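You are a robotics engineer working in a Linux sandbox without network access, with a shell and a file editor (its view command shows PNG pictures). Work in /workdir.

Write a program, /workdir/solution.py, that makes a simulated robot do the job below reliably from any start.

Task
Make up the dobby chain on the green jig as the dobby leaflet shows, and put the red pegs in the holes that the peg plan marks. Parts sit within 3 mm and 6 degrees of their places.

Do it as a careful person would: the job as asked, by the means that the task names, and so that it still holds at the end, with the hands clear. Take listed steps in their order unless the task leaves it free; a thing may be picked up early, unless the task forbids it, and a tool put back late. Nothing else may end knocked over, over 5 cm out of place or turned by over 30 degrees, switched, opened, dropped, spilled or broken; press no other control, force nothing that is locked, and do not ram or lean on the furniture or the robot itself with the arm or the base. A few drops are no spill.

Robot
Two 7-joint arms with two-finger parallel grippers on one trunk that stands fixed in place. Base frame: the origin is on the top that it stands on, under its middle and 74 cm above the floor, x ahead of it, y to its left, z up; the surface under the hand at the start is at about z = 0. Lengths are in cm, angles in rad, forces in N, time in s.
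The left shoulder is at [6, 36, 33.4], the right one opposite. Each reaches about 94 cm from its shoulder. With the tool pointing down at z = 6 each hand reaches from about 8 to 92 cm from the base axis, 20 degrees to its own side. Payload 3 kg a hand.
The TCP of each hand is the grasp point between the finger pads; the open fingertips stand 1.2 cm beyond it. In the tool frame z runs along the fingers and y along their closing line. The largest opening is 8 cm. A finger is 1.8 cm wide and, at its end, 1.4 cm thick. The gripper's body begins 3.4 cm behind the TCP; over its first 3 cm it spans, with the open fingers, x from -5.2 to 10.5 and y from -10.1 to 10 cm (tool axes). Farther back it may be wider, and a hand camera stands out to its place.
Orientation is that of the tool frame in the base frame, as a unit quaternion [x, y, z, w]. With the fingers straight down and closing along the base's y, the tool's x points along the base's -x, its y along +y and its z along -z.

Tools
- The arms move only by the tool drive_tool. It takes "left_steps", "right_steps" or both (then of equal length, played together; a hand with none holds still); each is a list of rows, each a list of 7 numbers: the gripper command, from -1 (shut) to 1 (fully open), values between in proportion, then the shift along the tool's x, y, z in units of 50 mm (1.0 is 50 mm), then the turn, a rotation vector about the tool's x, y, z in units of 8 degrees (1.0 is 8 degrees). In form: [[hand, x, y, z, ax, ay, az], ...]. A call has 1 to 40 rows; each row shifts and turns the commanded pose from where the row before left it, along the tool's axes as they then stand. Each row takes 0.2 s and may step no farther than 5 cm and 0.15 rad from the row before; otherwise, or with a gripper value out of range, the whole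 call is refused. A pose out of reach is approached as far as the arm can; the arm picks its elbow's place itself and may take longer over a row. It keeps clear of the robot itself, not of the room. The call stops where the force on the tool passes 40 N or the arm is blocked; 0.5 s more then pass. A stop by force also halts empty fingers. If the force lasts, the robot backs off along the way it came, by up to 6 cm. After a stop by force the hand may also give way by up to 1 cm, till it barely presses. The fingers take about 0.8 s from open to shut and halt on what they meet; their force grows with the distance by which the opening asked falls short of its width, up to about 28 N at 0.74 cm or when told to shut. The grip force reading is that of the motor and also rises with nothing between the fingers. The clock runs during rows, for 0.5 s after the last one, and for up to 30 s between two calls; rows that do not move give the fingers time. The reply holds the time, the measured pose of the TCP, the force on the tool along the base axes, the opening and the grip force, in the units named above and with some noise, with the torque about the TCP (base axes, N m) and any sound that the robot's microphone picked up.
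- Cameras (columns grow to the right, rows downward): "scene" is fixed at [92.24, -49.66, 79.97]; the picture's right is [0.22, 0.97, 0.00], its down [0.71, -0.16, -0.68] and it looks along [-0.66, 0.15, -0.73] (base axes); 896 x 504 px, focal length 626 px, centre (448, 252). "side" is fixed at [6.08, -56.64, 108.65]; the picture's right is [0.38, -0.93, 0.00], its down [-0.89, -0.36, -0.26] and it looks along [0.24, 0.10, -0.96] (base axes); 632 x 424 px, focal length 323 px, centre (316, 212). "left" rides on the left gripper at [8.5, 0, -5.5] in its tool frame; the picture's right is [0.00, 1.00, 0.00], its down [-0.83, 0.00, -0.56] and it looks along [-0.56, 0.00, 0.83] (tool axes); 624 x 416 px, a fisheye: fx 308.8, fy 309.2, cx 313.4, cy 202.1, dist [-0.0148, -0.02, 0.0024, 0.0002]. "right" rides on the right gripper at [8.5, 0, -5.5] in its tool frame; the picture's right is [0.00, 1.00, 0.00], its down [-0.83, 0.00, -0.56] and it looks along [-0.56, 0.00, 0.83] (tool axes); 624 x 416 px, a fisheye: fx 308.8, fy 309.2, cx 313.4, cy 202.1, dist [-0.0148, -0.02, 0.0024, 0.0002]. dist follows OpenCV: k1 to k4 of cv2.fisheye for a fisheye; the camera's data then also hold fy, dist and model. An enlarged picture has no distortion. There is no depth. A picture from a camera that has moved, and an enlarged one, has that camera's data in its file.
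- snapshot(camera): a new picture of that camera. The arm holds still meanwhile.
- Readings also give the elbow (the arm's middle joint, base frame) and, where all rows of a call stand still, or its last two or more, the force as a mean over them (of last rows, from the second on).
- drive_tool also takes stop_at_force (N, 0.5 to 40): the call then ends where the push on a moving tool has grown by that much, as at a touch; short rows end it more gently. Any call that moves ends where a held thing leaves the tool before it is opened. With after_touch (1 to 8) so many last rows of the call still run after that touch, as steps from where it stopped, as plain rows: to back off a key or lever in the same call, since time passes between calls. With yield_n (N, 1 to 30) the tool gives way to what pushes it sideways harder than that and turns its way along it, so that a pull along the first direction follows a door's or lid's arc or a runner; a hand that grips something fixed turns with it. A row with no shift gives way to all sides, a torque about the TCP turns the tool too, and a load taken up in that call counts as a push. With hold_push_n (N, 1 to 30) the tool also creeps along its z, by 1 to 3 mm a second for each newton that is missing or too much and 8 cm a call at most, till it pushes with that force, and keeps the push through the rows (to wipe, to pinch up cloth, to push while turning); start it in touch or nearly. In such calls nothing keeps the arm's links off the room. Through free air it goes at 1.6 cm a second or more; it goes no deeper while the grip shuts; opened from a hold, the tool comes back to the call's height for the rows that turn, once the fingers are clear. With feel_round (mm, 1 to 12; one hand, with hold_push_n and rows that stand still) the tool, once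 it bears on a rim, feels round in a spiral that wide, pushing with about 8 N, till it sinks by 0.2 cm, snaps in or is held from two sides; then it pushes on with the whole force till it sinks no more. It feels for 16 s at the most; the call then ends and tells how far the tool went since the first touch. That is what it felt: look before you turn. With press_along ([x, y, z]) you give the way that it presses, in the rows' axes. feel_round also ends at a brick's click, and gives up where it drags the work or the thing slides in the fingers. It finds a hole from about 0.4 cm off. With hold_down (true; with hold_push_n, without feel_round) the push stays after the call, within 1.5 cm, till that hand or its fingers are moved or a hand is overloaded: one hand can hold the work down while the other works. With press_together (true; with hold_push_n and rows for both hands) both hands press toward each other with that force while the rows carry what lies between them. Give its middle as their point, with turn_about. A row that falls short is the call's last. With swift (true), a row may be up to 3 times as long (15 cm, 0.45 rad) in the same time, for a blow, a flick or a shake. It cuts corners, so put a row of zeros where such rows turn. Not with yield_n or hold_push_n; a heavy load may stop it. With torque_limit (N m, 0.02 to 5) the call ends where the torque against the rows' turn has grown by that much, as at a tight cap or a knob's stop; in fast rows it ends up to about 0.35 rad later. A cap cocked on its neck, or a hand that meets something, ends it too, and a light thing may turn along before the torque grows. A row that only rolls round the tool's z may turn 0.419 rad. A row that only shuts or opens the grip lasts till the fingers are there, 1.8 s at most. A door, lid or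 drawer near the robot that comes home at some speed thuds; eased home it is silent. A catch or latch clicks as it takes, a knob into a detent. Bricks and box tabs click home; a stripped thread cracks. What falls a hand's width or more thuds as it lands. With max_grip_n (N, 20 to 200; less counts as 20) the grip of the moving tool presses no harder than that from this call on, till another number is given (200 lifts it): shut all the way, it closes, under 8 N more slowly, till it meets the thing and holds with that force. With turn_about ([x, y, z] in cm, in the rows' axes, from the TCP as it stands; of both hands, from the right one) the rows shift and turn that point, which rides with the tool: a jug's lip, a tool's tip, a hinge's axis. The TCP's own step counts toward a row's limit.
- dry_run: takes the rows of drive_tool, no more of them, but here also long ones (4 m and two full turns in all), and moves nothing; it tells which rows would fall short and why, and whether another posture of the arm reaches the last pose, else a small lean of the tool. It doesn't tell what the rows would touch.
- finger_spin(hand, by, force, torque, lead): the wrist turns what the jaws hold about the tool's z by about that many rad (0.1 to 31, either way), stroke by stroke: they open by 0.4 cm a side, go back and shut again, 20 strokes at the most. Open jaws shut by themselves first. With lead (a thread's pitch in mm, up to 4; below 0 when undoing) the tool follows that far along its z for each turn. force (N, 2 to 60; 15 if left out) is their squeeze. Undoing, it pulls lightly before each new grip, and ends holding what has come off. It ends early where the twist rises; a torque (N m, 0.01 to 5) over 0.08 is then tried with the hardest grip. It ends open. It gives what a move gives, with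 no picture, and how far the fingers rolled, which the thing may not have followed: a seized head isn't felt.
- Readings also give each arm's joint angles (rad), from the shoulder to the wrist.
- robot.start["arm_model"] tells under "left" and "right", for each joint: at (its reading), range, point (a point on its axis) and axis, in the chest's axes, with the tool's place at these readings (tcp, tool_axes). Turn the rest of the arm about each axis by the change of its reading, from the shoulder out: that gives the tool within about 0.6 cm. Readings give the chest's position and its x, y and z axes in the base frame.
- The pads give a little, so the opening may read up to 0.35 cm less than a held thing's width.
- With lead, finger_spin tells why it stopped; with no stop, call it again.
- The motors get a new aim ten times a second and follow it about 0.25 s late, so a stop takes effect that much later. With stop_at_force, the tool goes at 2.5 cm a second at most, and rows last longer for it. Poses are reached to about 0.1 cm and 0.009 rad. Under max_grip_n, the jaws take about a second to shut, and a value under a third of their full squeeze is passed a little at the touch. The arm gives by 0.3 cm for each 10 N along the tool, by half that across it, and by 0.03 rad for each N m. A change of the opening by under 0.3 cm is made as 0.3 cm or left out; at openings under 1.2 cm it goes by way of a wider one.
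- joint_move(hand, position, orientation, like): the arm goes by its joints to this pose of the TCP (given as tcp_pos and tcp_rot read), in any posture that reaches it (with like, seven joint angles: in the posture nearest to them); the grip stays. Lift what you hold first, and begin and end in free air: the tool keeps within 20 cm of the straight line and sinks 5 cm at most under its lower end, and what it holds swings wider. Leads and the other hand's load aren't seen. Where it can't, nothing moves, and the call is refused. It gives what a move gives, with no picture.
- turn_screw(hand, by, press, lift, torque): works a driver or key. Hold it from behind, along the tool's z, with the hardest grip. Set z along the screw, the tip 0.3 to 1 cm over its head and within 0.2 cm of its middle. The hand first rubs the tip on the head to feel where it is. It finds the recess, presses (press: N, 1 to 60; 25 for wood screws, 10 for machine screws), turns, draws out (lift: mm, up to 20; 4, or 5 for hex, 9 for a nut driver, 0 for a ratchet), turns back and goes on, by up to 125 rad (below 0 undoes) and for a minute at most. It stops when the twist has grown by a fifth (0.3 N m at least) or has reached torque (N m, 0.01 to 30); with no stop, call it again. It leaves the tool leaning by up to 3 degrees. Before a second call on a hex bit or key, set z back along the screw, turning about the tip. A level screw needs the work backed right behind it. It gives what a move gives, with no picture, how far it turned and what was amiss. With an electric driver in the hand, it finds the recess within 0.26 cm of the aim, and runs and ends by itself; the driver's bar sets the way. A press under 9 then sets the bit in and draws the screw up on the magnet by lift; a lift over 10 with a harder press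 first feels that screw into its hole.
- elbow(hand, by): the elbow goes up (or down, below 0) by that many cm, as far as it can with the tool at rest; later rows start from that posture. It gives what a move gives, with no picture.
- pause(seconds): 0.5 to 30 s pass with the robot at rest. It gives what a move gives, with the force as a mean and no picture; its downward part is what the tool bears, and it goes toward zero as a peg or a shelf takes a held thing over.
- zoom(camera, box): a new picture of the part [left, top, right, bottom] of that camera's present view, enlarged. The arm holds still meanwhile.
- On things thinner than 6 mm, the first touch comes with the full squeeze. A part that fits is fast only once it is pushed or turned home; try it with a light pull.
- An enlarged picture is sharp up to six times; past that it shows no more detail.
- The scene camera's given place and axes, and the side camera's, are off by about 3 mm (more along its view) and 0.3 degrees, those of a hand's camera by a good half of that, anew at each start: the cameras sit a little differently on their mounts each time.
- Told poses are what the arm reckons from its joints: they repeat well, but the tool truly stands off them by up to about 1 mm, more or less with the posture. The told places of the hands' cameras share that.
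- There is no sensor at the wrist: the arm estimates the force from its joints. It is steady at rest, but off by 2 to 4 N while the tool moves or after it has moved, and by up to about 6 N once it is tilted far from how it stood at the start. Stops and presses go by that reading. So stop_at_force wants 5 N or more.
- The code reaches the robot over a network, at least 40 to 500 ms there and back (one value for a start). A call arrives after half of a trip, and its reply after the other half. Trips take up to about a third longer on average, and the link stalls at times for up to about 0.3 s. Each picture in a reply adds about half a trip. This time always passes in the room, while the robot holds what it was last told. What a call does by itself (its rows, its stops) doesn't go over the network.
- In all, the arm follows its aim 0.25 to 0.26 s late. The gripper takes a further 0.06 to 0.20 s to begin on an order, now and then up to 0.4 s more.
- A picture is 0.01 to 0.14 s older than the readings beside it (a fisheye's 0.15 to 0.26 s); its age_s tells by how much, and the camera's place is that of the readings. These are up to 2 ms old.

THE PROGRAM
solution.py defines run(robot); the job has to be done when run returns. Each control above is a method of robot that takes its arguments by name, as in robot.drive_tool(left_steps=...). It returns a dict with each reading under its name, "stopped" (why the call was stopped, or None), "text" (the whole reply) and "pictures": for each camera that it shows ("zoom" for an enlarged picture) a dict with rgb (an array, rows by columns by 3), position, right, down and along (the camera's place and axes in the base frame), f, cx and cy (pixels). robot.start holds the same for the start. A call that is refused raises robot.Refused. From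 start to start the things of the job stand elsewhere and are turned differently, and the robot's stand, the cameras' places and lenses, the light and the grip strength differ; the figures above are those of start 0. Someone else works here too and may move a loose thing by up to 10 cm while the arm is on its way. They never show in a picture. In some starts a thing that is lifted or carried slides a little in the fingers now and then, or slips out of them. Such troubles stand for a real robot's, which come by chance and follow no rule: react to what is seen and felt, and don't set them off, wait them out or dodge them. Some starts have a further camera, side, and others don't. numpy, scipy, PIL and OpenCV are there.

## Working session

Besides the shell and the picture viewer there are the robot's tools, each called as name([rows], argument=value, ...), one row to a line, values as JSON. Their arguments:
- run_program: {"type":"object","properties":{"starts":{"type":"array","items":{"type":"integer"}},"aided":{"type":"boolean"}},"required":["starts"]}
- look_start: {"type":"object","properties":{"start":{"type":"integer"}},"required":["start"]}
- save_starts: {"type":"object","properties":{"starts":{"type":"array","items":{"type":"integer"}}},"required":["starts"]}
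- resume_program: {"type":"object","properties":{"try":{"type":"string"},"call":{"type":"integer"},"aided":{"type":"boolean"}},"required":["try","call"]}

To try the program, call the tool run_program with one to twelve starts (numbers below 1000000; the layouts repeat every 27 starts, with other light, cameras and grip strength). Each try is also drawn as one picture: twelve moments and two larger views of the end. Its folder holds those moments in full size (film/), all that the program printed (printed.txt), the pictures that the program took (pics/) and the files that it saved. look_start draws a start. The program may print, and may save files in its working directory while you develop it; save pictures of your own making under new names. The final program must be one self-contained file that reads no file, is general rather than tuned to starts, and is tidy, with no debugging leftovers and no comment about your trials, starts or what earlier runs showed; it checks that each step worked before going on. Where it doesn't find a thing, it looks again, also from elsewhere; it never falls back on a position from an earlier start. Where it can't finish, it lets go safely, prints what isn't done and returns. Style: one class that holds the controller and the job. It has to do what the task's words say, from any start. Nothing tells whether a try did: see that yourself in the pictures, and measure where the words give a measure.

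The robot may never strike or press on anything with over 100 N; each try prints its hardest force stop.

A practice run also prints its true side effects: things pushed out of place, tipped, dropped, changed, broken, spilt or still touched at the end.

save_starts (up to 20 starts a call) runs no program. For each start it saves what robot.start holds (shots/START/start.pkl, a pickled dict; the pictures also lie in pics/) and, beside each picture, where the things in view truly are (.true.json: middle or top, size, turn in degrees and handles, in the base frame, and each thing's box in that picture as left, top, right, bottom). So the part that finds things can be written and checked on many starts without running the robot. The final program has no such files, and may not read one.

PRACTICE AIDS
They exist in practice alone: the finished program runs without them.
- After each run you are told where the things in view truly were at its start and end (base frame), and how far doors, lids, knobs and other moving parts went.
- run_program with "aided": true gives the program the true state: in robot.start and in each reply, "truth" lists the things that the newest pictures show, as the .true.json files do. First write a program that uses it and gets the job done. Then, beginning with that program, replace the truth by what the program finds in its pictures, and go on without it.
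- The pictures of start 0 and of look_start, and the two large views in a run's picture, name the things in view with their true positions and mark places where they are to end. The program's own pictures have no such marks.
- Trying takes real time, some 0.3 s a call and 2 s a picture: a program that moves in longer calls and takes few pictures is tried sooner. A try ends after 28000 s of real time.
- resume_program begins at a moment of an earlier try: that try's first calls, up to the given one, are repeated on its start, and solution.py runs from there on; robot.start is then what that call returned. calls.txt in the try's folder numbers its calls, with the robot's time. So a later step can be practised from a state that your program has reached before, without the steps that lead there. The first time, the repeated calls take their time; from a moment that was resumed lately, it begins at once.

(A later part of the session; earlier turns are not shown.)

```bash
cd /workdir && cat src/55_handling.py src/60_motion.py
```

```text
# ---------------------------------------------------------------- holding parts

SLACK = 0.3
HOVER_HEIGHT = 8.6
STAND_OFF = 11.0
DRAW = 4.0
# How a lag that serves as a rake is tilted, in degrees, and how far its end reaches past the part's middle.
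RAKE_ENDS = ((0, 3), (0, 1.8), (0, 0.9), (6, 2.4), (6, 1.3), (12, 1.3), (12, 0.7), (22, 0.6))
# What may follow a pick, the best first: seat the part, pass it to the other hand, or rest it on the table.
WAYS = ("seat", "pass", "rest")
# The most that the hand departs from a listed grasp: a shift to the side, a lift, and roll, twist and pitch.
WRIGGLES = {"seat": (0.3, 0.4, 13, 6, 3), "pass": (0.3, 0.4, 13, 6, 3), "rest": (0.65, 0.4, 15, 25, 7)}


def laden(kind, grasp):
    """The hand with a part in it, as balls in the tool frame."""
    balls = PART_BALLS[kind]
    return np.vstack([COARSE_HAND, np.c_[carry(inverse(grasp.pose), balls[:, :3]), balls[:, 3]]])


def spare_room(tools, opening, boxes):
    """For each tool pose, the least of the margins to the boxes, to the columns and to too flat a slant."""
    return np.min([clearance(tools, hand_balls(opening), boxes), column_clearance(tools, opening + 1),
                   -5 * (0.5 + tools[:, 2, 2])], 0)


def gaps_and_costs(tools, opening, boxes):
    """For each tool pose, the room at the sides of the hand and a cost."""
    gaps = np.minimum(clearance(shift(z=0.7) @ tools, hand_balls(opening), boxes), 1.0)
    return gaps, 8 * np.maximum(0.7 - gaps, 0) ** 2 + 1.5 * (1 + tools[:, 2, 2])


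def placings(kind, grasp, poses, boxes):
    """Options for bringing a held part into one of these poses, each with the number of its pose."""
    tools, opening = (poses[:, None] @ SPINS[kind] @ grasp.pose).reshape(-1, 4, 4), grasp.width + SLACK
    numbers = np.flatnonzero(tools[:, 2, 2] < -0.5)
    numbers = numbers[spare_room(shift(z=0.3) @ tools[numbers], opening, boxes) > 0]
    return [Record(tool=tools[n], number=n // len(SPINS[kind]), grasp=grasp, opening=opening, draw=np.zeros(3),
                   gap=gap, cost=cost) for n, gap, cost in zip(numbers, *gaps_and_costs(tools[numbers], opening, boxes))]


def wriggled(grasp, wriggles):
    """The tool poses in the part's frame that these wriggles make of a grasp."""
    poses = np.tile(np.eye(4), (len(wriggles), 1, 1))
    poses[:, 0, 3], poses[:, 2, 3] = wriggles[:, 0], -wriggles[:, 1]
    poses[:, :3, :3] = Rotation.from_euler("XZY", wriggles[:, 2:] + (0, 0, grasp.pitch), degrees=True).as_matrix()
    return grasp.pads @ poses @ PADS_TO_TOOL


def purchase(grasp, tools):
    """For tool poses in a part's frame: how far inside both pads its faces come, and the opening needed."""
    x, y, z = np.moveaxis(carry(inverse(tools), grasp.faces), -1, 0)
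    inside = np.minimum(0.9 - np.abs(x), FINGER_TIP - z)
    depth = np.minimum(np.where(y > 0, inside, -1).max(1), np.where(y < 0, inside, -1).max(1))
    return depth, 2 * np.abs(y * (np.abs(x) < 1.2)).max(1) + SLACK


def takings(kind, grasp, pose, boxes, most):
    """Options for taking a part in a grasp, each with the best wriggle within these limits.

    skew tells how a narrow part or a lag that the hand meets askew rights itself between the pads.
    """
    most = np.multiply(most, (1, 1, 1, 0 if kind == "lag" else 0.6 if grasp.width > 3 else 1, 1))
    spun = pose @ SPINS[kind]
    spun = spun[(spun @ grasp.pose)[:, 2, 2] < -0.4]
    spun = spun[spare_room(spun @ grasp.pose, grasp.width + SLACK, boxes) > -1.3 * most.any()]
    random, options = np.random.default_rng(0), []
    usual = min(purchase(grasp, grasp.pose[None])[0][0], 0.55)
    for part in spun:
        wriggle = np.zeros(5)
        for size in (1, 0.5, 0.3, 0.15) if most.any() else (0,):
            steps = np.vstack([np.zeros(5), size * most * random.uniform(-1, 1, (30 if size else 0, 5))])
            wriggles = np.clip(wriggle + steps, most * (-1, 0, -1, -1, -1), most)
            relative = wriggled(grasp, wriggles)
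            depths, openings = purchase(grasp, relative)
            spare = np.minimum(spare_room(part @ relative, openings, boxes), depths - 0.2)
            gaps, costs = gaps_and_costs(part @ relative, openings, boxes)
            costs += np.abs(wriggles) @ (2, 2, 0.2, 0.12, 0.02) + 10 * np.maximum(usual - depths, 0)
            n = np.argmin(costs + (spare < 0) * (20 - 100 * spare))
            wriggle = wriggles[n]
        if spare[n] >= 0:
            flush = wriggled(grasp, wriggle[None] * (1, 1, grasp.width > 3, grasp.width > 3, 1))[0]
            options.append(Record(tool=part @ relative[n], grasp=grasp, skew=inverse(flush) @ relative[n],
                                  opening=openings[n], draw=np.zeros(3), gap=gaps[n], cost=costs[n]))
    return options


def from_column(points):
    """The level way to each point from the nearer of the arms' upright columns."""
    return points[..., :2] - ARM_BASE[:2, 3] * np.where(points[..., 1:2] > 0, (1, -1), 1)


def leeway(points, boxes):
    """How free a part at these points lies of the arms' columns and of what rises beside it."""
    column = np.linalg.norm(from_column(points), axis=-1)
    walls = [b for b in boxes if b.pose[2, 3] + np.abs(b.pose[2, :3]) @ b.half + b.rounding > points[0, 2]]
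    return np.min([column - 12, points[:, 0] - REAR_EDGE - 3, 1.5 * box_distance(points, walls)], 0).clip(max=6)


def finger_spots(kind, pose, boxes):
    """Where a fingertip can draw a part toward more leeway: spot, draw, cost and whether it is on the part."""
    radius = PART_BALLS[kind][0, 3]
    spine = carry(pose, np.linspace(*PART_BALLS[kind][[0, -1], :3], 13))
    for heading in range(0, 360, 20):
        frame = shift(*pose[:2, 3], lowest(kind, pose)) @ turn("z", heading)
        along, across, _ = carry(inverse(frame), spine).T
        spots = [(x, y, 0.75, DRAW * X / 2) for x, y in zip(along[::3], across[::3])
                 if not (kind == "link" and pose[2, 2] < -0.5)]
        for side in np.linspace(across.min() - 1.2, across.max() + 1.2, 13):
            reach = (radius + 1.25) ** 2 - (across - side) ** 2
            backs = np.where(reach > 0, along - np.sqrt(np.abs(reach)), np.inf)
            normal = unit(np.array([along[backs.argmin()] - backs.min(), across[backs.argmin()] - side, 0]))
            spots.append((backs.min(), side, 0.25, DRAW * normal[0] * unit(normal + X) / (1 + abs(side) / 2)))
        for x, y, z, slide in spots:
            before, *after = leeway(carry(frame, np.outer((0, 0.5, 1), slide) + 0.4 * Z), boxes)
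            if min(after) > before and after[1] > before + 0.15:
                yield carry(frame, [(x, y, z)])[0], DRAW * frame[:3, 0], 2 * (before - after[1]), z > 0.5


def nudge_options(kind, pose, boxes):
    """Tool poses that set one fingertip of the open hand behind a part or on it, each with its draw."""
    yaw, pitch, side = lattice(range(0, 360, 10), (0, -14, -26, 15, 30, 44), (-1, 1)).T
    attitudes = np.array([turn("z", a) @ DOWN @ turn("y", b) for a, b in zip(yaw, pitch)])
    edges = np.c_[-0.8 * np.sign(pitch), 4.7 * side, np.full(len(side), FINGER_TIP)]
    middles = edges * (0, 1, 0.4)
    balls, options = hand_balls(8.0), []
    for spot, draw, cost, on_top in sorted(finger_spots(kind, pose, boxes), key=lambda entry: entry[2]):
        tools = attitudes.copy()
        tools[:, :2, 3] = spot[:2] - np.einsum("nij,nj->ni", tools[:, :2, :3], edges if on_top else middles)
        tools[:, 2, 3] = spot[2] - carry(attitudes, finger_balls(8.0)[:, :3])[..., 2].min(1)
        for share in (0, 0.5, 1):
            others = boxes + moved(pose, BODIES[kind] if share == 0 and not on_top else [])
            tools = tools[column_clearance(shift(*share * draw) @ tools, 8.0) > 0]
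            if len(tools):
                tools = tools[clearance(shift(*share * draw) @ tools, balls, others) > 0.05]
        options += [Record(tool=tool, grasp=Record(pose=inverse(pose) @ tool, penalty=0.0), opening=8.0, draw=draw,
                           cost=cost + 3 * (1 + tool[2, 2]) - 0.5 * abs(unit(draw) @ tool[:3, 1])) for tool in tools]
        if len(options) > 150:
            break
    return options


def rake_strokes(kind, pose, boxes, others):
    """Poses from which the end of a lag sweeps a part on the table to more leeway, with draws and costs.

    The lag keeps clear of the boxes, and had better not sweep the others along.
    """
    spine, radius = carry(pose, PART_BALLS[kind][:, :3]), PART_BALLS[kind][0, 3]
    edges = balls_at(lattice(np.linspace(-10.8, 10.8, 19), (-1.3, 0, 1.3), (-0.9, 0.9)), 0.0)
    steps, strokes = np.arange(13), []
    for heading in range(0, 360, 15):
        frame = shift(*pose[:2, 3]) @ turn("z", heading)
        room = leeway(carry(frame, np.outer(steps, X) + 0.4 * Z), boxes)
        gains = (room - room[0] - 0.15 * steps) * (np.minimum.accumulate(room) > room[0] - 0.3)
        lengths = {length for length in (gains.argmax(), gains[:7].argmax()) if gains[length] > 0.7}
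        for length, slant, side, (tilt, overlap) in product(lengths, (0, -20, 20), (90, -90), RAKE_ENDS):
            face, draw = frame @ turn("z", slant), (length + 0.5) * frame[:3, 0]
            back = carry(inverse(face), spine)[:, 0].min() - radius - 0.5
            lag = (face @ shift(back - LAG_HALF[1], 0, 0.3) @ turn("z", side) @ shift(-overlap) @ turn("y", -tilt)
                   @ shift(*LAG_HALF * (1, 0, 1)))
            path = between(lag, shift(*draw) @ lag, 6)
            spare = clearance(path, edges, others)
            if spare[0] > 0.3 and clearance(path, edges, boxes).min() > 0.25:
                cost = abs(slant) / 20 + tilt / 20 - overlap - 1.5 * gains[length] + 4 * (spare.min() < 0.3)
                strokes.append(Record(pose=lag, draw=draw, cost=cost))
    return sorted(strokes, key=lambda stroke: stroke.cost)[:150]


def reach_cost(hand, tool):
    """A guess at how hard a tool pose is for an arm."""
    outward = tool[:2, 3] - (MIRROR[hand] @ ARM_BASE)[:2, 3]
    wrist = np.linalg.norm(outward - 20 * tool[:2, 2])
    return 0.08 * (max(36 - wrist, 0) + max(wrist - 64, 0)) + 0.3 * (1 + unit(outward) @ tool[:2, 0])


def second_grasps(kind, held, grasp):
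    """Tool poses in the part's frame at which another hand can take a held part in this grasp."""
    tools = SPINS[kind] @ grasp.pose
    tools = tools[tools[:, :3, 2] @ held.pose[:3, 2] < 0.6]
    if not len(tools):
        return tools
    relative = inverse(held.pose) @ tools
    balls = np.vstack([hand_balls(grasp.width + 1.2), finger_balls(grasp.width)])
    boxes = hand_boxes(held.width + 1.0) + hand_boxes(held.width)[:4]
    gaps = np.min([clearance(path, balls, boxes) for back in (0, 2.5, 6)
                   for path in (relative @ shift(z=-back), shift(z=back) @ relative)], 0)
    return tools[[n for n in np.argsort(-gaps)[:2] if gaps[n] > 0.15]]


def meeting_poses(giver, held, taken, spots):
    """Poses of a part in the air for a hand-over, those that suit both arms best first."""
    poses = np.tile(np.eye(4), (600, 1, 1))
    poses[:, :3, :3] = Rotation.random(600, random_state=0).as_matrix()
    merit = 0
    for hand, grasp in ((giver, held), (OTHER[giver], taken)):
        tools = MIRROR[hand] @ poses @ grasp
        merit = merit + tools[:, :3, 2] @ (0.1, 0.8, -0.6) + 0.15 * tools[:, 2, 0]
    return [shift(*spot) @ poses[n] for first in (0, 8, 16) for spot in spots
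            for n in np.argsort(-merit)[first:first + 8]]


# ---------------------------------------------------------------- controller and job

class DobbyChain:
    """Drives the two arms and does the job. A step that fails raises RuntimeError."""

    def __init__(self, robot):
        self.robot = robot
        self.reading = robot.start
        self.random = np.random.default_rng(0)
        self.opening = dict.fromkeys(HANDS, 8.0)
        self.load = dict.fromkeys(HANDS)
        self.camera_error = {hand: np.zeros(3) for hand in HANDS}
        self.cast, self.lens = {}, {}
        self.way_out = {hand: [] for hand in HANDS}
        self.active = "right"
        self.jig = None
        self.tall, self.low = [card_zone(-200, 200), block((-12, 75), (-200, 200), (0, 15))], []
        self.parts, self.places = [], []
        self.setbacks = []
        self.known = {}

    # ------------------------------------------------------------ readings and plain moves

    def call(self, control, **arguments):
        self.reading = {**self.reading, **getattr(self.robot, control)(**arguments)}
        return self.reading

    def tool(self, hand):
        pose = shift(*self.reading[f"{hand}_tcp_pos"])
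        pose[:3, :3] = Rotation.from_quat(self.reading[f"{hand}_tcp_rot"]).as_matrix()
        return pose

    def posture(self, hand):
        return np.array(self.reading[f"{hand}_joint angles"])

    def width(self, hand):
        return self.reading[f"{hand}_width"]

    def rows(self, hand, goal, step):
        """Rows of drive_tool for a straight line from where the tool is."""
        start = self.tool(hand)
        way, spin = difference(start, goal)
        count = int(max(np.linalg.norm(way) / step, np.linalg.norm(spin) / min(0.13, step / 8))) + 1
        poses = between(start, goal, count + 1)
        steps = inverse(poses[:-1]) @ poses[1:]
        turns = Rotation.from_matrix(steps[:, :3, :3]).as_rotvec(degrees=True)
        return np.c_[np.full(count, self.opening[hand] / 4 - 1), steps[:, :3, 3] / 5, turns / 8].tolist()

    def line(self, hand, goal, step=2.5, **guard):
        """Go straight to a pose; tells whether the hand got there."""
        rows = self.rows(hand, goal, step)
        for first in range(0, len(rows), 40):
            if self.call("drive_tool", **{f"{hand}_steps": rows[first:first + 40]}, **guard)["stopped"]:
                break
        way, spin = difference(self.tool(hand), goal)
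        return np.linalg.norm(way) < 0.45 and np.linalg.norm(spin) < 0.05

    def set_fingers(self, hand, opening):
        self.opening[hand] = opening
        self.call("drive_tool", **{f"{hand}_steps": [[opening / 4 - 1, 0, 0, 0, 0, 0, 0]]})

    def open_wide(self, hand):
        if self.opening[hand] < 8:
            self.set_fingers(hand, 8.0)

    # ------------------------------------------------------------ moves through the room

    def room(self, hand, postures, balls, other=None, close=False, opening=8.0):
        """Clearance to spare in each posture; below zero there is too little.

        balls stand for the hand with its load and other for the other arm, parked if left out.
        Close to the work less room will do, and the hand is checked apart.
        """
        frames = link_frames(hand, postures)
        arm = arm_points(frames)
        points = np.concatenate([arm[:, ARM_LINK > 1], carry(frames[:, 8], balls[:, :3])], 1)
        radii = np.r_[ARM_RADIUS[ARM_LINK > 1], balls[:, 3]]
        margin = 0.8 if close and other is not None else 2.3
        other = whole_arm(OTHER[hand], PARKED) if other is None else other
        palm = carry(frames[:, 8], COARSE_HAND[:, :3])
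        gaps = box_distance(points, FIXTURES + AIRWAY + self.tall, 12) - radii
        return np.min([gaps[:, :-len(balls)].min(1) - 0.8 if close else gaps.min(1) - 1.5,
                       ball_gap(points, radii, other) - margin,
                       ball_gap(palm, COARSE_HAND[:, 3], other[np.flatnonzero(SHOULDER)]) - 4.3,
                       column_clearance(frames[:, 8], opening),
                       self_clearance(frames, arm, palm)], 0)

    def bulk(self, hand):
        load = self.load[hand]
        return COARSE_HAND if load is None else laden(load.kind, load)

    def route(self, hand, goal, margin):
        """Postures from here to the goal with clear straight stretches between (RRT-Connect), or None."""
        start, balls = self.posture(hand), self.bulk(hand)
        other = whole_arm(OTHER[hand], self.posture(OTHER[hand]), self.bulk(OTHER[hand]))
        ends = self.room(hand, [start, goal], balls, other)

        def extend(first, second):
            path = np.linspace(first, second, int(np.abs(second - first).max() / 0.04) + 2)
            # Close to its ends a path needs no more room than they have.
            wanted = np.min([np.minimum(margin, spare - 0.3 + 2 * margin * np.abs(path - end).max(1))
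                             for spare, end in zip(ends, (start, goal))], 0)
            blocked = np.flatnonzero(self.room(hand, path, balls, other) < wanted)
            return (second, True) if not len(blocked) else (path[max(blocked[0] - 2, 0)], False)

        def grow(tree, aim):
            branch = min(tree, key=lambda b: np.square(b[-1] - aim).sum())
            reached, arrived = extend(branch[-1], aim)
            tree.append(branch + [reached])
            return arrived

        trees = [[start]], [[goal]]
        for attempt in range(600):
            near, far = trees[::1 if attempt % 2 else -1]
            if attempt:
                aim = start + (goal - start) * self.random.random()
                aim = aim + self.random.normal(0, min(0.15 + attempt / 60, 1.3), 7)
                grow(near, np.clip(aim, JOINT_RANGE[0] + 0.15, JOINT_RANGE[1] - 0.15))
            if grow(far, near[-1][-1]):
                break
        else:
            return None
        path = trees[0][-1] + trees[1][-1][-2::-1]
        if len(path) > 2:
            path = [q for pair in zip(path, path[1:]) for q in np.linspace(*pair, 4)[:-1]] + [goal]
        kept = [0]
        while kept[-1] < len(path) - 1:
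            later = range(len(path) - 1, kept[-1] + 1, -1)
            kept.append(next((n for n in later if extend(path[kept[-1]], path[n])[1]), kept[-1] + 1))
        return [path[n] for n in kept[1:]]

    def hop(self, hand, goal, halvings=4):
        """One straight stretch in joint space; tells whether the arm came to lie as asked.

        The stretch is halved while the tool would swing wide or dip, or the move is refused.
        """
        start = self.posture(hand)
        tools = link_frames(hand, np.linspace(start, goal, 9))[:, 8]
        points, span = tools[:, :3, 3], np.abs(goal - start).max()
        swing = np.linalg.norm(points - np.linspace(points[0], points[-1], 9), axis=1).max()
        dip = points[[0, -1], 2].min() - points[:, 2].min()
        if not (swing < 14 and dip < 3 and span < 2.8 and self.joint_move(hand, tools[-1], goal)):
            if halvings and span > 0.25:
                return all(self.hop(hand, end, halvings - 1) for end in ((start + goal) / 2, goal))
            if span < 0.5:
                self.line(hand, tools[-1])
        astray = np.linalg.norm(whole_arm(hand, self.posture(hand)) - whole_arm(hand, goal), axis=1)
        return astray[np.argmax(ARM_LINK == 3):].max() < 4

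    def joint_move(self, hand, tool, posture):
        """Tells whether the robot took the move."""
        try:
            reading = self.call("joint_move", hand=hand, position=tool[:3, 3].tolist(), like=posture.tolist(),
                                orientation=Rotation.from_matrix(tool[:3, :3]).as_quat().tolist())
        except self.robot.Refused:
            return False
        if reading["stopped"]:
            raise RuntimeError(f"the {hand} arm was stopped on its way")
        return True

    def reach(self, hand, goal, alone=True):
        """Take an arm to a posture and tell whether it got there; unless they work together, the other parks."""
        if alone:
            self.travel(OTHER[hand], PARKED, alone=False)
            self.active = hand
        if np.abs(self.posture(hand) - goal).max() < (0.2 if goal is PARKED else 0.005):
            return True
        for margin in (1.5, 1.0, 2.5, 0.5, 1.5):
            path = self.route(hand, goal, margin)
            if path and all(self.hop(hand, posture) for posture in path):
                return True
        return False

    def travel(self, hand, goal, alone=True):
        if not self.reach(hand, goal, alone):
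            raise RuntimeError(f"the {hand} arm did not get where it was sent")

    def free_postures(self, hand, tool, balls, other=None):
        """Postures for this tool pose that a long move may end in, the easiest first."""
        postures = postures_for(hand, tool)
        if len(postures):
            postures = postures[self.room(hand, postures, balls, other) > 0.5]
        return postures[np.argsort(awkwardness(postures) + 0.15 * np.abs(postures - self.posture(hand)).max(1))]
```

```bash
cd /workdir && cat src/70_planning.py src/80_job.py
```

```text
    # ------------------------------------------------------------ choosing how to move a part

    def stance(self, hand, kind, option, boxes):
        """A tool option with the way in to it and a posture to start from, or None."""
        tool, bulk = option.tool, laden(kind, option.grasp)
        if not len(postures_for(hand, tool)):
            return None
        over = shift(z=3.8) @ tool
        rise = max(HOVER_HEIGHT - (carry(over, bulk[:, :3])[:, 2] - bulk[:, 3]).min(), 2.5)
        drawn = between(tool, shift(*option.draw) @ tool, 4 if option.draw.any() else 1)
        balls = hand_balls(option.opening)
        slants = [np.zeros(2), unit((self.jig - tool)[:2, 3]), 1.3 * unit(from_column(tool[:3, 3]))]
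        for slant in slants + ([-unit(tool[:2, 2])] if tool[2, 2] > -0.97 else []):
            hover = shift(*rise * slant, rise) @ over
            path = np.concatenate([between(hover, over, 3), between(over, tool, 3)[1:2], drawn[1:]])
            if clearance(path, balls, boxes).min() < 0:
                continue
            starts = self.free_postures(hand, hover, bulk)
            starts = postures = np.vstack([starts[:3], starts[3::len(starts) // 6 + 1]])
            for pose in (*path[1:3], *drawn):
                postures = follow(hand, postures, pose)
                reached = np.isfinite(postures[:, 0])
                if reached.any():
                    reached[reached] = self.room(hand, postures[reached], PALM_BALLS, close=True,
                                                 opening=min(option.opening + 1, 8)) > 0
                starts, postures = starts[reached], postures[reached]
            if len(starts):
                strain = np.maximum(awkwardness(starts), awkwardness(postures))
                return Record(**vars(option), hand=hand, over=over, hover=hover, posture=starts[strain.argmin()],
                              strain=0.5 * strain.min())
        return None

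    def cheapest(self, hands, kind, options, boxes, onward=None):
        """The best stance among the options; onward prices what follows it, None meaning no way."""
        def guess(hand, option):
            shunned = sum(failed == hand and np.abs(tool - option.tool)[:3, :3].max() < 0.3
                          and np.abs(tool - option.tool).max() < 1.5 for failed, tool in self.setbacks)
            return (option.cost + option.grasp.penalty + reach_cost(hand, option.tool)
                    + 0.3 * (hand != self.active) + 3 * shunned)

        found, barred = [], set()
        ranked = sorted(((guess(*pair), *pair) for pair in product(hands, options)), key=lambda entry: entry[0])
        for price, hand, option in ranked[:500]:
            if len(found) >= 5 or any(price > best.price - 1.0 for best in found):
                break
            stance = (hand, id(option.grasp)) not in barred and self.stance(hand, kind, option, boxes)
            if stance:
                rest = onward(hand, option.grasp) if onward else Record(price=0.0)
                if rest is None:
                    barred.add((hand, id(option.grasp)))
                else:
                    stance.price = price + stance.strain + rest.price
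                    found.append(stance)
        return min(found, key=lambda best: best.price, default=None)

    def way_on(self, hand, kind, grasp, way):
        """The plan for going on in one of the WAYS with a part held like this, or None."""
        key = hand, id(grasp), way
            planner = {"seat": self.plan_seat, "pass": self.plan_pass, "rest": self.plan_rest}[way]
            self.known[key] = planner(hand, kind, grasp)

    def plan_seat(self, hand, kind, grasp):
        places = self.open_places(kind)
        boxes = self.obstacles(but=self.loose(kind))
        options = placings(kind, grasp, np.array([place.pose for place in places]), boxes)
        for option in options:
            option.place = places[option.number]
        return self.cheapest([hand], kind, options, boxes)

    def plan_rest(self, hand, kind, grasp, hanging=False):
        """How to lay a part on a clear spot of the table, as far as may be where both arms reach.

        It goes down in one of its ways to rest, or else just as it hangs from the upright hand.
        """
        boxes = self.obstacles()
        rests = [rest for _, _, rests in RESTS[kind] for rest in rests if lowest(kind, rest) > -0.1]
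        if hanging:
            pose = DOWN @ inverse(grasp.pose)
            rests = [shift(z=max(-lowest(kind, pose), FINGER_TIP + 0.2)) @ pose]
        poses = np.array([self.jig @ shift(x, y) @ turn("z", yaw) @ rest for rest in rests
                          for x, y, yaw in lattice(range(-12, 9, 4), range(-48, 37, 4), (0, 90))])
        poses = poses[clearance(poses, PART_BALLS[kind], boxes[1:]) > 3.5]
        distances = np.linalg.norm(poses[:, :2, 3] - (34, 0), axis=1)
        nearest = np.argsort(distances)[:12 * len(rests)]
        options = placings(kind, grasp, poses[nearest], boxes)
        for option in options:
            option.cost += 0.1 * distances[nearest[option.number]]
        return self.cheapest([hand], kind, options, boxes)

    def plan_rake(self, hand, grasp, strokes, boxes):
        options = placings("lag", grasp, np.array([stroke.pose for stroke in strokes]), boxes)
        for option in options:
            option.draw, option.cost = strokes[option.number].draw, option.cost + strokes[option.number].cost
        return self.cheapest([hand], "lag", options, boxes)

    def plan_pass(self, giver, kind, held):
        for grasp in GRASPS[kind]:
            tools = second_grasps(kind, held, grasp) if grasp.pose[2, 2] < -0.5 else ()
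            rest = len(tools) and self.way_on(OTHER[giver], kind, grasp, "seat")
            for taken in tools if rest else ():
                meeting = self.meeting(giver, kind, held, taken)
                if meeting:
                    meeting.grasp = Record(pose=taken, width=grasp.width)
                    meeting.price = grasp.penalty + rest.price
                    return meeting
        return None

    def meeting(self, giver, kind, held, taken):
        """Postures of both arms from which a part can pass from one to the other, or None."""
        taker, bulk = OTHER[giver], laden(kind, held)
        spots = [(36, np.clip(self.jig[1, 3] + side, -14, 20), z) for side, z in ((24, 24), (-24, 24), (24, 34))]
        for pose in meeting_poses(giver, held.pose, taken, spots):
            giving, taking = pose @ held.pose, pose @ taken
            for offer in self.free_postures(giver, giving, bulk)[:1]:
                arm = whole_arm(giver, offer, bulk)
                for wait in self.free_postures(taker, taking @ shift(z=-STAND_OFF), COARSE_HAND, arm)[:1]:
                    take, leave = follow(taker, wait, taking), follow(giver, offer, giving @ shift(z=-STAND_OFF))
                    strain = awkwardness(np.vstack([offer, wait, take, leave]))
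                    if np.all(strain < 4) and min(
                            self.room(taker, take, COARSE_HAND, arm[:len(ARM_BALLS)], close=True),
                            self.room(giver, offer, COARSE_HAND, whole_arm(taker, take)[:len(ARM_BALLS)], close=True),
                            self.room(giver, leave, COARSE_HAND, whole_arm(taker, take), close=True)) > 0:
                        return Record(offer=offer, wait=wait)
        return None

    def plan_pick(self, part, way, boxes):
        grasps = [grasp for grasp in GRASPS[part.kind] if way != "seat" or grasp.pose[2, 2] < -0.5]
        best = None
        for most in (np.zeros(5), WRIGGLES[way]):
            if best is None or best.gap < 0.4:
                options = [option for grasp in grasps for option in takings(part.kind, grasp, part.pose, boxes, most)]
                best = self.cheapest(HANDS, part.kind, options, boxes,
                                     lambda hand, grasp: self.way_on(hand, part.kind, grasp, way))
        return best

    def chain_to_come(self, kinds):
        return [b for kind in kinds for place in self.open_places(kind) for b in moved(place.pose, BODIES[kind])]

    def loose(self, *kinds):
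        return [part for part in self.parts if part.kind in kinds and not part.place]

    def on_jig(self, part):
        return part.pose[2, 3] > 2 and box_distance(part.pose[None, :3, 3], moved(self.jig, BODIES["jig"][:1]))[0] < 4

    def stranded(self, part):
        """Whether a loose part is in the way of the growing chain, or would be put out of reach by it."""
        earlier = KINDS[:KINDS.index(part.kind)]
        if box_distance(part.pose[None, :3, 3], moved(self.jig, BODIES["jig"][:1]))[0] > 11:
            return False
        if self.on_jig(part) and self.chain_to_come(earlier):
            return True
        self.known = {}
        soon = self.obstacles(but=[part] + self.loose(*earlier)) + self.chain_to_come(earlier)
        late = self.obstacles(but=self.loose(*KINDS)) + self.chain_to_come([*earlier, part.kind])
        return not (self.plan_pick(part, "seat", soon) or self.plan_pick(part, "rest", late))

    def hemming(self, part):
        """The seated lag beside a part that is the least work to take out, after all that sits in it."""
        stacks = [[other for kind in ("peg", "link") for other in self.parts if other.kind == kind and other.place
                   and any(slot is lag.place.pose for slot, _ in other.place.holes)] + [lag]
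                  for lag in self.parts if lag.kind == "lag" and lag.place
                  and box_distance(part.pose[None, :3, 3], moved(lag.pose, BODIES["lag"]))[0] < 2]
        return min(stacks, key=len, default=[])

    def next_pick(self, kind):
        """The loose part to take next and how, or None.

        What lies on the jig or has to be reached over it goes first, then parts that need a slanted or
        endwise grasp while there is still room round their places; hemmed-in parts and hand-overs wait.
        """
        def turn_of(plan):
            part, stance = plan
            failures = sum(np.linalg.norm((tool - part.pose)[:2, 3]) < 2.5 for _, tool in self.setbacks)
            urgent = clearance(stance.tool, PALM_BALLS, self.chain_to_come([kind])) < 0.5
            return (stance.cost - 0.7 * stance.grasp.penalty + 0.3 * (stance.hand != self.active)
                    - 10 * self.on_jig(part) - 6 * urgent + 3 * failures + 8 * (not part.certain))

        self.known = {}
        for way in WAYS:
            plans = [(part, self.plan_pick(part, way, self.obstacles(but=[part]))) for part in self.loose(kind)]
            plans = [plan for plan in plans if plan[1]]
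            if plans:
                return min(plans, key=turn_of)
        return None

    # ------------------------------------------------------------ handling a part

    def holds(self, hand):
        return self.load[hand] is not None and self.width(hand) > 0.5

    def must(self, hand, goal, step=2.5, **guard):
        if not self.line(hand, goal, step, **guard):
            raise RuntimeError(f"the {hand} hand was stopped on its way")

    def back_off(self, hand):
        """Leave the work along the way that the hand came."""
        while self.way_out[hand]:
            self.line(hand, self.way_out[hand].pop(0), 1.5)

    def grip(self, hand, kind, pose, width):
        """Shut the fingers on a part that is believed to be at this pose."""
        self.set_fingers(hand, 0.0)
        if abs(self.width(hand) - width) > 0.35:
            found = self.width(hand)
            self.set_fingers(hand, min(max(found, width) + 0.6, 8.0))
            raise RuntimeError(f"the {hand} hand closed on {found:.1f} cm instead of a {kind}")
        self.load[hand] = Record(kind=kind, pose=inverse(pose) @ self.tool(hand), width=width, penalty=0.0)

    def release(self, hand, slack):
        self.set_fingers(hand, min(self.width(hand) + slack, 8.0))
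        self.load[hand] = None

    def held(self, hand):
        return self.tool(hand) @ inverse(self.load[hand].pose)

    def gauge(self, hand, view=None):
        """Check that the part is still held, and measure in a picture how it sits in the fingers."""
        load = self.load[hand]
        if view is None:
            view = self.picture(hand, *(() if load.kind == "lag" else (self.held(hand)[:3, 3], 3.5)))
        if not self.holds(hand):
            raise RuntimeError(f"a {load.kind} slipped out of the {hand} hand")
        found = held_part(view, self.tool(hand), load)
        if found is not None:
            load.pose = inverse(found) @ self.tool(hand)

    def pick(self, part, stance):
        hand, kind = stance.hand, part.kind
        self.travel(hand, stance.posture)
        self.open_wide(hand)
        view = self.picture(hand, *(() if kind == "lag" else (part.pose[:3, 3], 5)))
        found = match([view], kind, part.pose, (0.4, 0.4, 0, 0, 0, 5), (0.8, 0.3, 0.15), self.obstacles(but=[part])[1:])
        if found.quality < (0.17 if kind == "link" else 0.3):
            raise RuntimeError(f"a {kind} is no longer where it was seen")
        moved_by = found.pose @ inverse(part.pose)
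        tool, over = moved_by @ stance.tool, moved_by @ stance.over
        self.set_fingers(hand, stance.opening + stance.gap)
        self.way_out[hand] = [over, stance.hover]
        self.must(hand, over)
        self.must(hand, tool, 0.4, stop_at_force=8)
        self.grip(hand, kind, tool @ stance.skew @ inverse(tool) @ found.pose, stance.grasp.width)
        self.forget(part)
        self.back_off(hand)
        self.gauge(hand)

    def nudge(self, part, stance):
        """Draw a part along with one fingertip, pressing lightly where that has come down on it."""
        hand = stance.hand
        self.setbacks.append((hand, stance.tool))
        self.travel(hand, stance.posture)
        self.open_wide(hand)
        self.way_out[hand] = [stance.over, stance.hover]
        self.must(hand, stance.over)
        self.line(hand, stance.tool, 0.2, stop_at_force=6)
        start = shift(z=-0.12 * bool(self.reading["stopped"])) @ self.tool(hand)
        self.line(hand, start)
        self.line(hand, shift(*stance.draw) @ start, 0.4, stop_at_force=12)
        self.way_out[hand][0] = shift(z=3.8) @ self.tool(hand)
        self.back_off(hand)
        part.pose = shift(*stance.draw / 2) @ part.pose
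        self.inspect(part, DRAW)

    def hand_over(self, giver, meeting):
        taker, load = OTHER[giver], self.load[giver]
        self.travel(giver, meeting.offer)
        planned = self.held(giver)
        self.gauge(giver)
        way, spin = difference(planned, self.held(giver))
        if np.linalg.norm(way) > 0.5 or np.linalg.norm(spin) > 0.2:
            return giver
        self.set_fingers(taker, meeting.grasp.width + 1.2)
        self.travel(taker, meeting.wait, alone=False)
        tool = self.held(giver) @ meeting.grasp.pose
        self.way_out[taker] = [tool @ shift(z=-STAND_OFF)]
        self.must(taker, tool @ shift(z=-3))
        self.must(taker, tool, 0.4, stop_at_force=8)
        self.grip(taker, load.kind, self.held(giver), meeting.grasp.width)
        self.way_out[taker], self.way_out[giver] = [], [self.tool(giver) @ shift(z=-STAND_OFF)]
        self.release(giver, 1.0)
        self.back_off(giver)
        self.travel(giver, PARKED, alone=False)
        self.gauge(taker)
        return taker

    def sight(self, hand, place, target):
        """Where the held part has to end, from one picture of it and of its place.

        The target stands as it is where the picture shows too little of the holes.
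        """
        kind = place.kind
        view = self.picture(hand, *(() if kind == "lag" else ((self.held(hand) + target)[:3, 3] / 2, 5.5)))
        self.gauge(hand, view)
        boxes = [b for part in self.parts if part.kind != "lag" for b in moved(part.pose, BODIES[part.kind])]
        boxes += moved(self.held(hand), BODIES[kind])
        planned, seen = [], []
        for slot, spot in place.holes:
            lag = fit([view], slot, LAG_TOP, (0.2, 0.2, 0.1, 0, 0, 0.4), (0.5, 0.2, 0.08), boxes)
            if lag.count > 20:
                if lag.quality < 0.25:
                    raise RuntimeError("a lag is not to be seen in its slot")
                planned.append(carry(slot, [spot])[0])
                seen.append(carry(lag.pose, [spot])[0])
        if seen:
            yaw = np.arcsin(np.cross(unit(planned[-1] - planned[0]), unit(seen[-1] - seen[0]))[2])
            target = shift(*np.mean(seen, 0) - np.mean(planned, 0)) @ place.pose @ turn("z", np.degrees(yaw))
        return aligned(kind, target, self.held(hand))

    def insert(self, hand, stance):
        place, load = stance.place, self.load[hand]
        kind, depth = place.kind, SEAT_DEPTH[place.kind]
        self.travel(hand, stance.posture)
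        target = self.sight(hand, place, place.pose)
        way, spin = difference(stance.tool, target @ load.pose)
        if np.linalg.norm(way) > 0.8 or np.linalg.norm(spin) > 0.2:
            return False
        self.way_out[hand] = [shift(z=3.8) @ target @ load.pose, stance.hover]
        self.must(hand, self.way_out[hand][0])
        for _ in range(3):
            self.must(hand, shift(z=depth + 0.6) @ target @ load.pose, 0.5, stop_at_force=10)
            target = self.sight(hand, place, target)
            self.line(hand, shift(z=depth + 0.2) @ target @ load.pose, 0.2, stop_at_force=8)
            self.line(hand, shift(z=-0.3) @ target @ load.pose, 0.2, stop_at_force=8)
            if self.held(hand)[2, 3] - target[2, 3] > 0.4 * depth:
                self.call("drive_tool", **{f"{hand}_steps": [[-1, 0, 0, 0, 0, 0, 0]] * 4}, hold_push_n=8, feel_round=4,
                          press_along=(-self.tool(hand)[2, :3]).tolist())
            if self.held(hand)[2, 3] - target[2, 3] < 0.4 * depth:
                break
        else:
            raise RuntimeError(f"a {kind} would not go into its place")
        self.way_out[hand][0] = shift(z=3.8) @ self.tool(hand)
        self.release(hand, 0.4 if kind == "lag" else 0.55)
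        self.back_off(hand)
        self.set_fingers(hand, 8.0)
        view = self.picture(hand, *(() if kind == "lag" else (target[:3, 3], 4)))
        found = match([view], kind, target, (0.15, 0.15, 0.15, 0, 0, 1), (0.6, 0.25, 0.12), self.obstacles()[1:])
        if found.quality < 0.25 or not sits_in(place, found.pose):
            raise RuntimeError(f"a {kind} does not sit in its place")
        self.parts.append(Record(kind=kind, pose=place.pose, place=place, certain=True))
        return True

    def rest(self, hand):
        """Lay the held part on a clear spot of the table and look how it has come to lie."""
        load = self.load[hand]
        stance = self.plan_rest(hand, load.kind, load) or self.plan_rest(hand, load.kind, load, hanging=True)
        if not stance:
            raise RuntimeError(f"no spot was found to lay a {load.kind} on")
        self.travel(hand, stance.posture)
        self.way_out[hand] = [stance.over, stance.hover]
        self.must(hand, stance.over, 1.0, stop_at_force=10)
        self.line(hand, shift(z=-0.15) @ stance.tool, 0.25, stop_at_force=6)
        part = Record(kind=load.kind, pose=settled(load.kind, self.held(hand), self.supports()), place=None, certain=False)
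        self.release(hand, 1.0)
        self.back_off(hand)
        self.parts.append(part)
        self.inspect(part, 3.0)

    def deliver(self, hand):
        """Seat the held part, by way of the other hand where its grasp won't do, or rest it for a new grasp."""
        for _ in range(5):
            load, self.known = self.load[hand], {}
            seat = self.way_on(hand, load.kind, load, "seat")
            meeting = None if seat else self.way_on(hand, load.kind, load, "pass")
            if meeting:
                hand = self.hand_over(hand, meeting)
            elif not seat:
                break
            elif self.insert(hand, seat):
                return
        self.rest(hand)

    # ------------------------------------------------------------ the job

    def clear_hands(self):
        """Come away from the work and put down whatever the hands hold."""
        for hand in HANDS:
            if self.load[hand] and not self.holds(hand):
                self.release(hand, 1.2)
            self.back_off(hand)
        for hand in HANDS:
            if self.load[hand]:
                self.rest(hand)

    def let_go(self, hand):
        """The last resort: lower a held part as far as the hand and arm stay clear, and open."""
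        start, posture = self.tool(hand), self.posture(hand)
        for tool in between(start, shift(z=-lowest(self.load[hand].kind, self.held(hand))) @ start, 30):
            posture = follow(hand, posture, tool)
            if not (clearance(tool, hand_balls(self.width(hand) + 1), self.obstacles()) > 0
                    and np.isfinite(posture).all() and self.room(hand, posture, PALM_BALLS, close=True) > 0):
                break
            self.way_out[hand] = [tool, start]
        if self.way_out[hand]:
            self.line(hand, self.way_out[hand].pop(0), 0.3, stop_at_force=6)
        self.release(hand, 1.0)

    def prepare(self):
        for hand in HANDS:
            tool = self.tool(hand)
            if tool[0, 3] > 30 and tool[2, 3] < 38 and not self.cast:
                self.line(hand, shift(-4, 0, 42 - tool[2, 3]) @ tool, 4)
        for hand in reversed(HANDS):
            if hand not in self.cast:
                self.calibrate(hand)
        self.jig = self.locate_jig()

    def move(self, part, stance, finish):
        """Pick a part and finish with it; a grasp that comes to grief is shunned from then on."""
        self.setbacks.append((stance.hand, stance.tool))
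        part.certain = False
        self.pick(part, stance)
        finish(stance.hand)
        self.setbacks.pop()

    def set_aside(self, part):
        """Move a part to a clear spot of the table; tells whether it could be taken hold of."""
        self.known = {}
        stance = self.plan_pick(part, "rest", self.obstacles(but=[part]))
        if stance:
            self.move(part, stance, self.rest)
        return stance is not None

    def dislodge(self, part):
        """Set a part aside, if need be after drawing it out or taking out a lag; tells whether that worked."""
        for _ in range(7):
            if not any(other is part for other in self.parts):
                raise RuntimeError(f"a {part.kind} got out of sight")
            if self.set_aside(part):
                return True
            boxes, hemming = self.obstacles(but=[part]), self.hemming(part)
            stance = self.cheapest(HANDS, part.kind, nudge_options(part.kind, part.pose, boxes), boxes)
            if stance:
                self.nudge(part, stance)
            elif not (hemming and all(self.set_aside(other) for other in hemming)):
                break
        return False

    def make_chain(self):
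        """Fill the open places in the leaflet's order: lags, links, pegs."""
        for part in self.loose(*KINDS):
            if part.certain and self.stranded(part):
                self.dislodge(part)
        for _ in range(2 * sum(self.missing().values()) + 2):
            if not self.missing():
                break
            kind = next(iter(self.missing()))
            if not self.loose(kind):
                raise RuntimeError(f"no loose {kind} is to be seen")
            plan = self.next_pick(kind)
            if plan:
                self.move(*plan, self.deliver)
            elif not any(self.dislodge(part) for part in self.loose(kind)):
                raise RuntimeError(f"no way was found to take hold of a {kind}")

    def missing(self):
        return {kind: len(self.open_places(kind)) for kind in KINDS if self.open_places(kind)}

    def work(self):
        """Survey and build in turns, till a survey finds the chain complete or nothing helps."""
        fewest, patience = np.inf, 0
        while patience < 6:
            patience += 1
            try:
                self.clear_hands()
                if self.jig is None:
                    self.prepare()
                self.survey(8 if self.places and len(self.parts) < len(self.places) else 0)
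                if not self.missing():
                    break
                if sum(self.missing().values()) < fewest:
                    fewest, patience = sum(self.missing().values()), 0
                self.make_chain()
            except (RuntimeError, self.robot.Refused) as trouble:
                print(f"Setback: {trouble}.")
        for last in (False, True):
            try:
                for hand in HANDS:
                    if last and self.load[hand]:
                        self.let_go(hand)
                self.clear_hands()
                for hand in (self.active, OTHER[self.active]):
                    self.travel(hand, PARKED, alone=False)
                break
            except (RuntimeError, self.robot.Refused) as trouble:
                print(f"Setback while parking: {trouble}.")
        if not self.places:
            print("Not done: the chain was not begun.")
        elif self.missing():
            print("Not done, still to be placed:", ", ".join(f"{n} {kind}(s)" for kind, n in self.missing().items()))
        else:
            print("The chain is made up and pegged.")


def run(robot):
    DobbyChain(robot).work()
```

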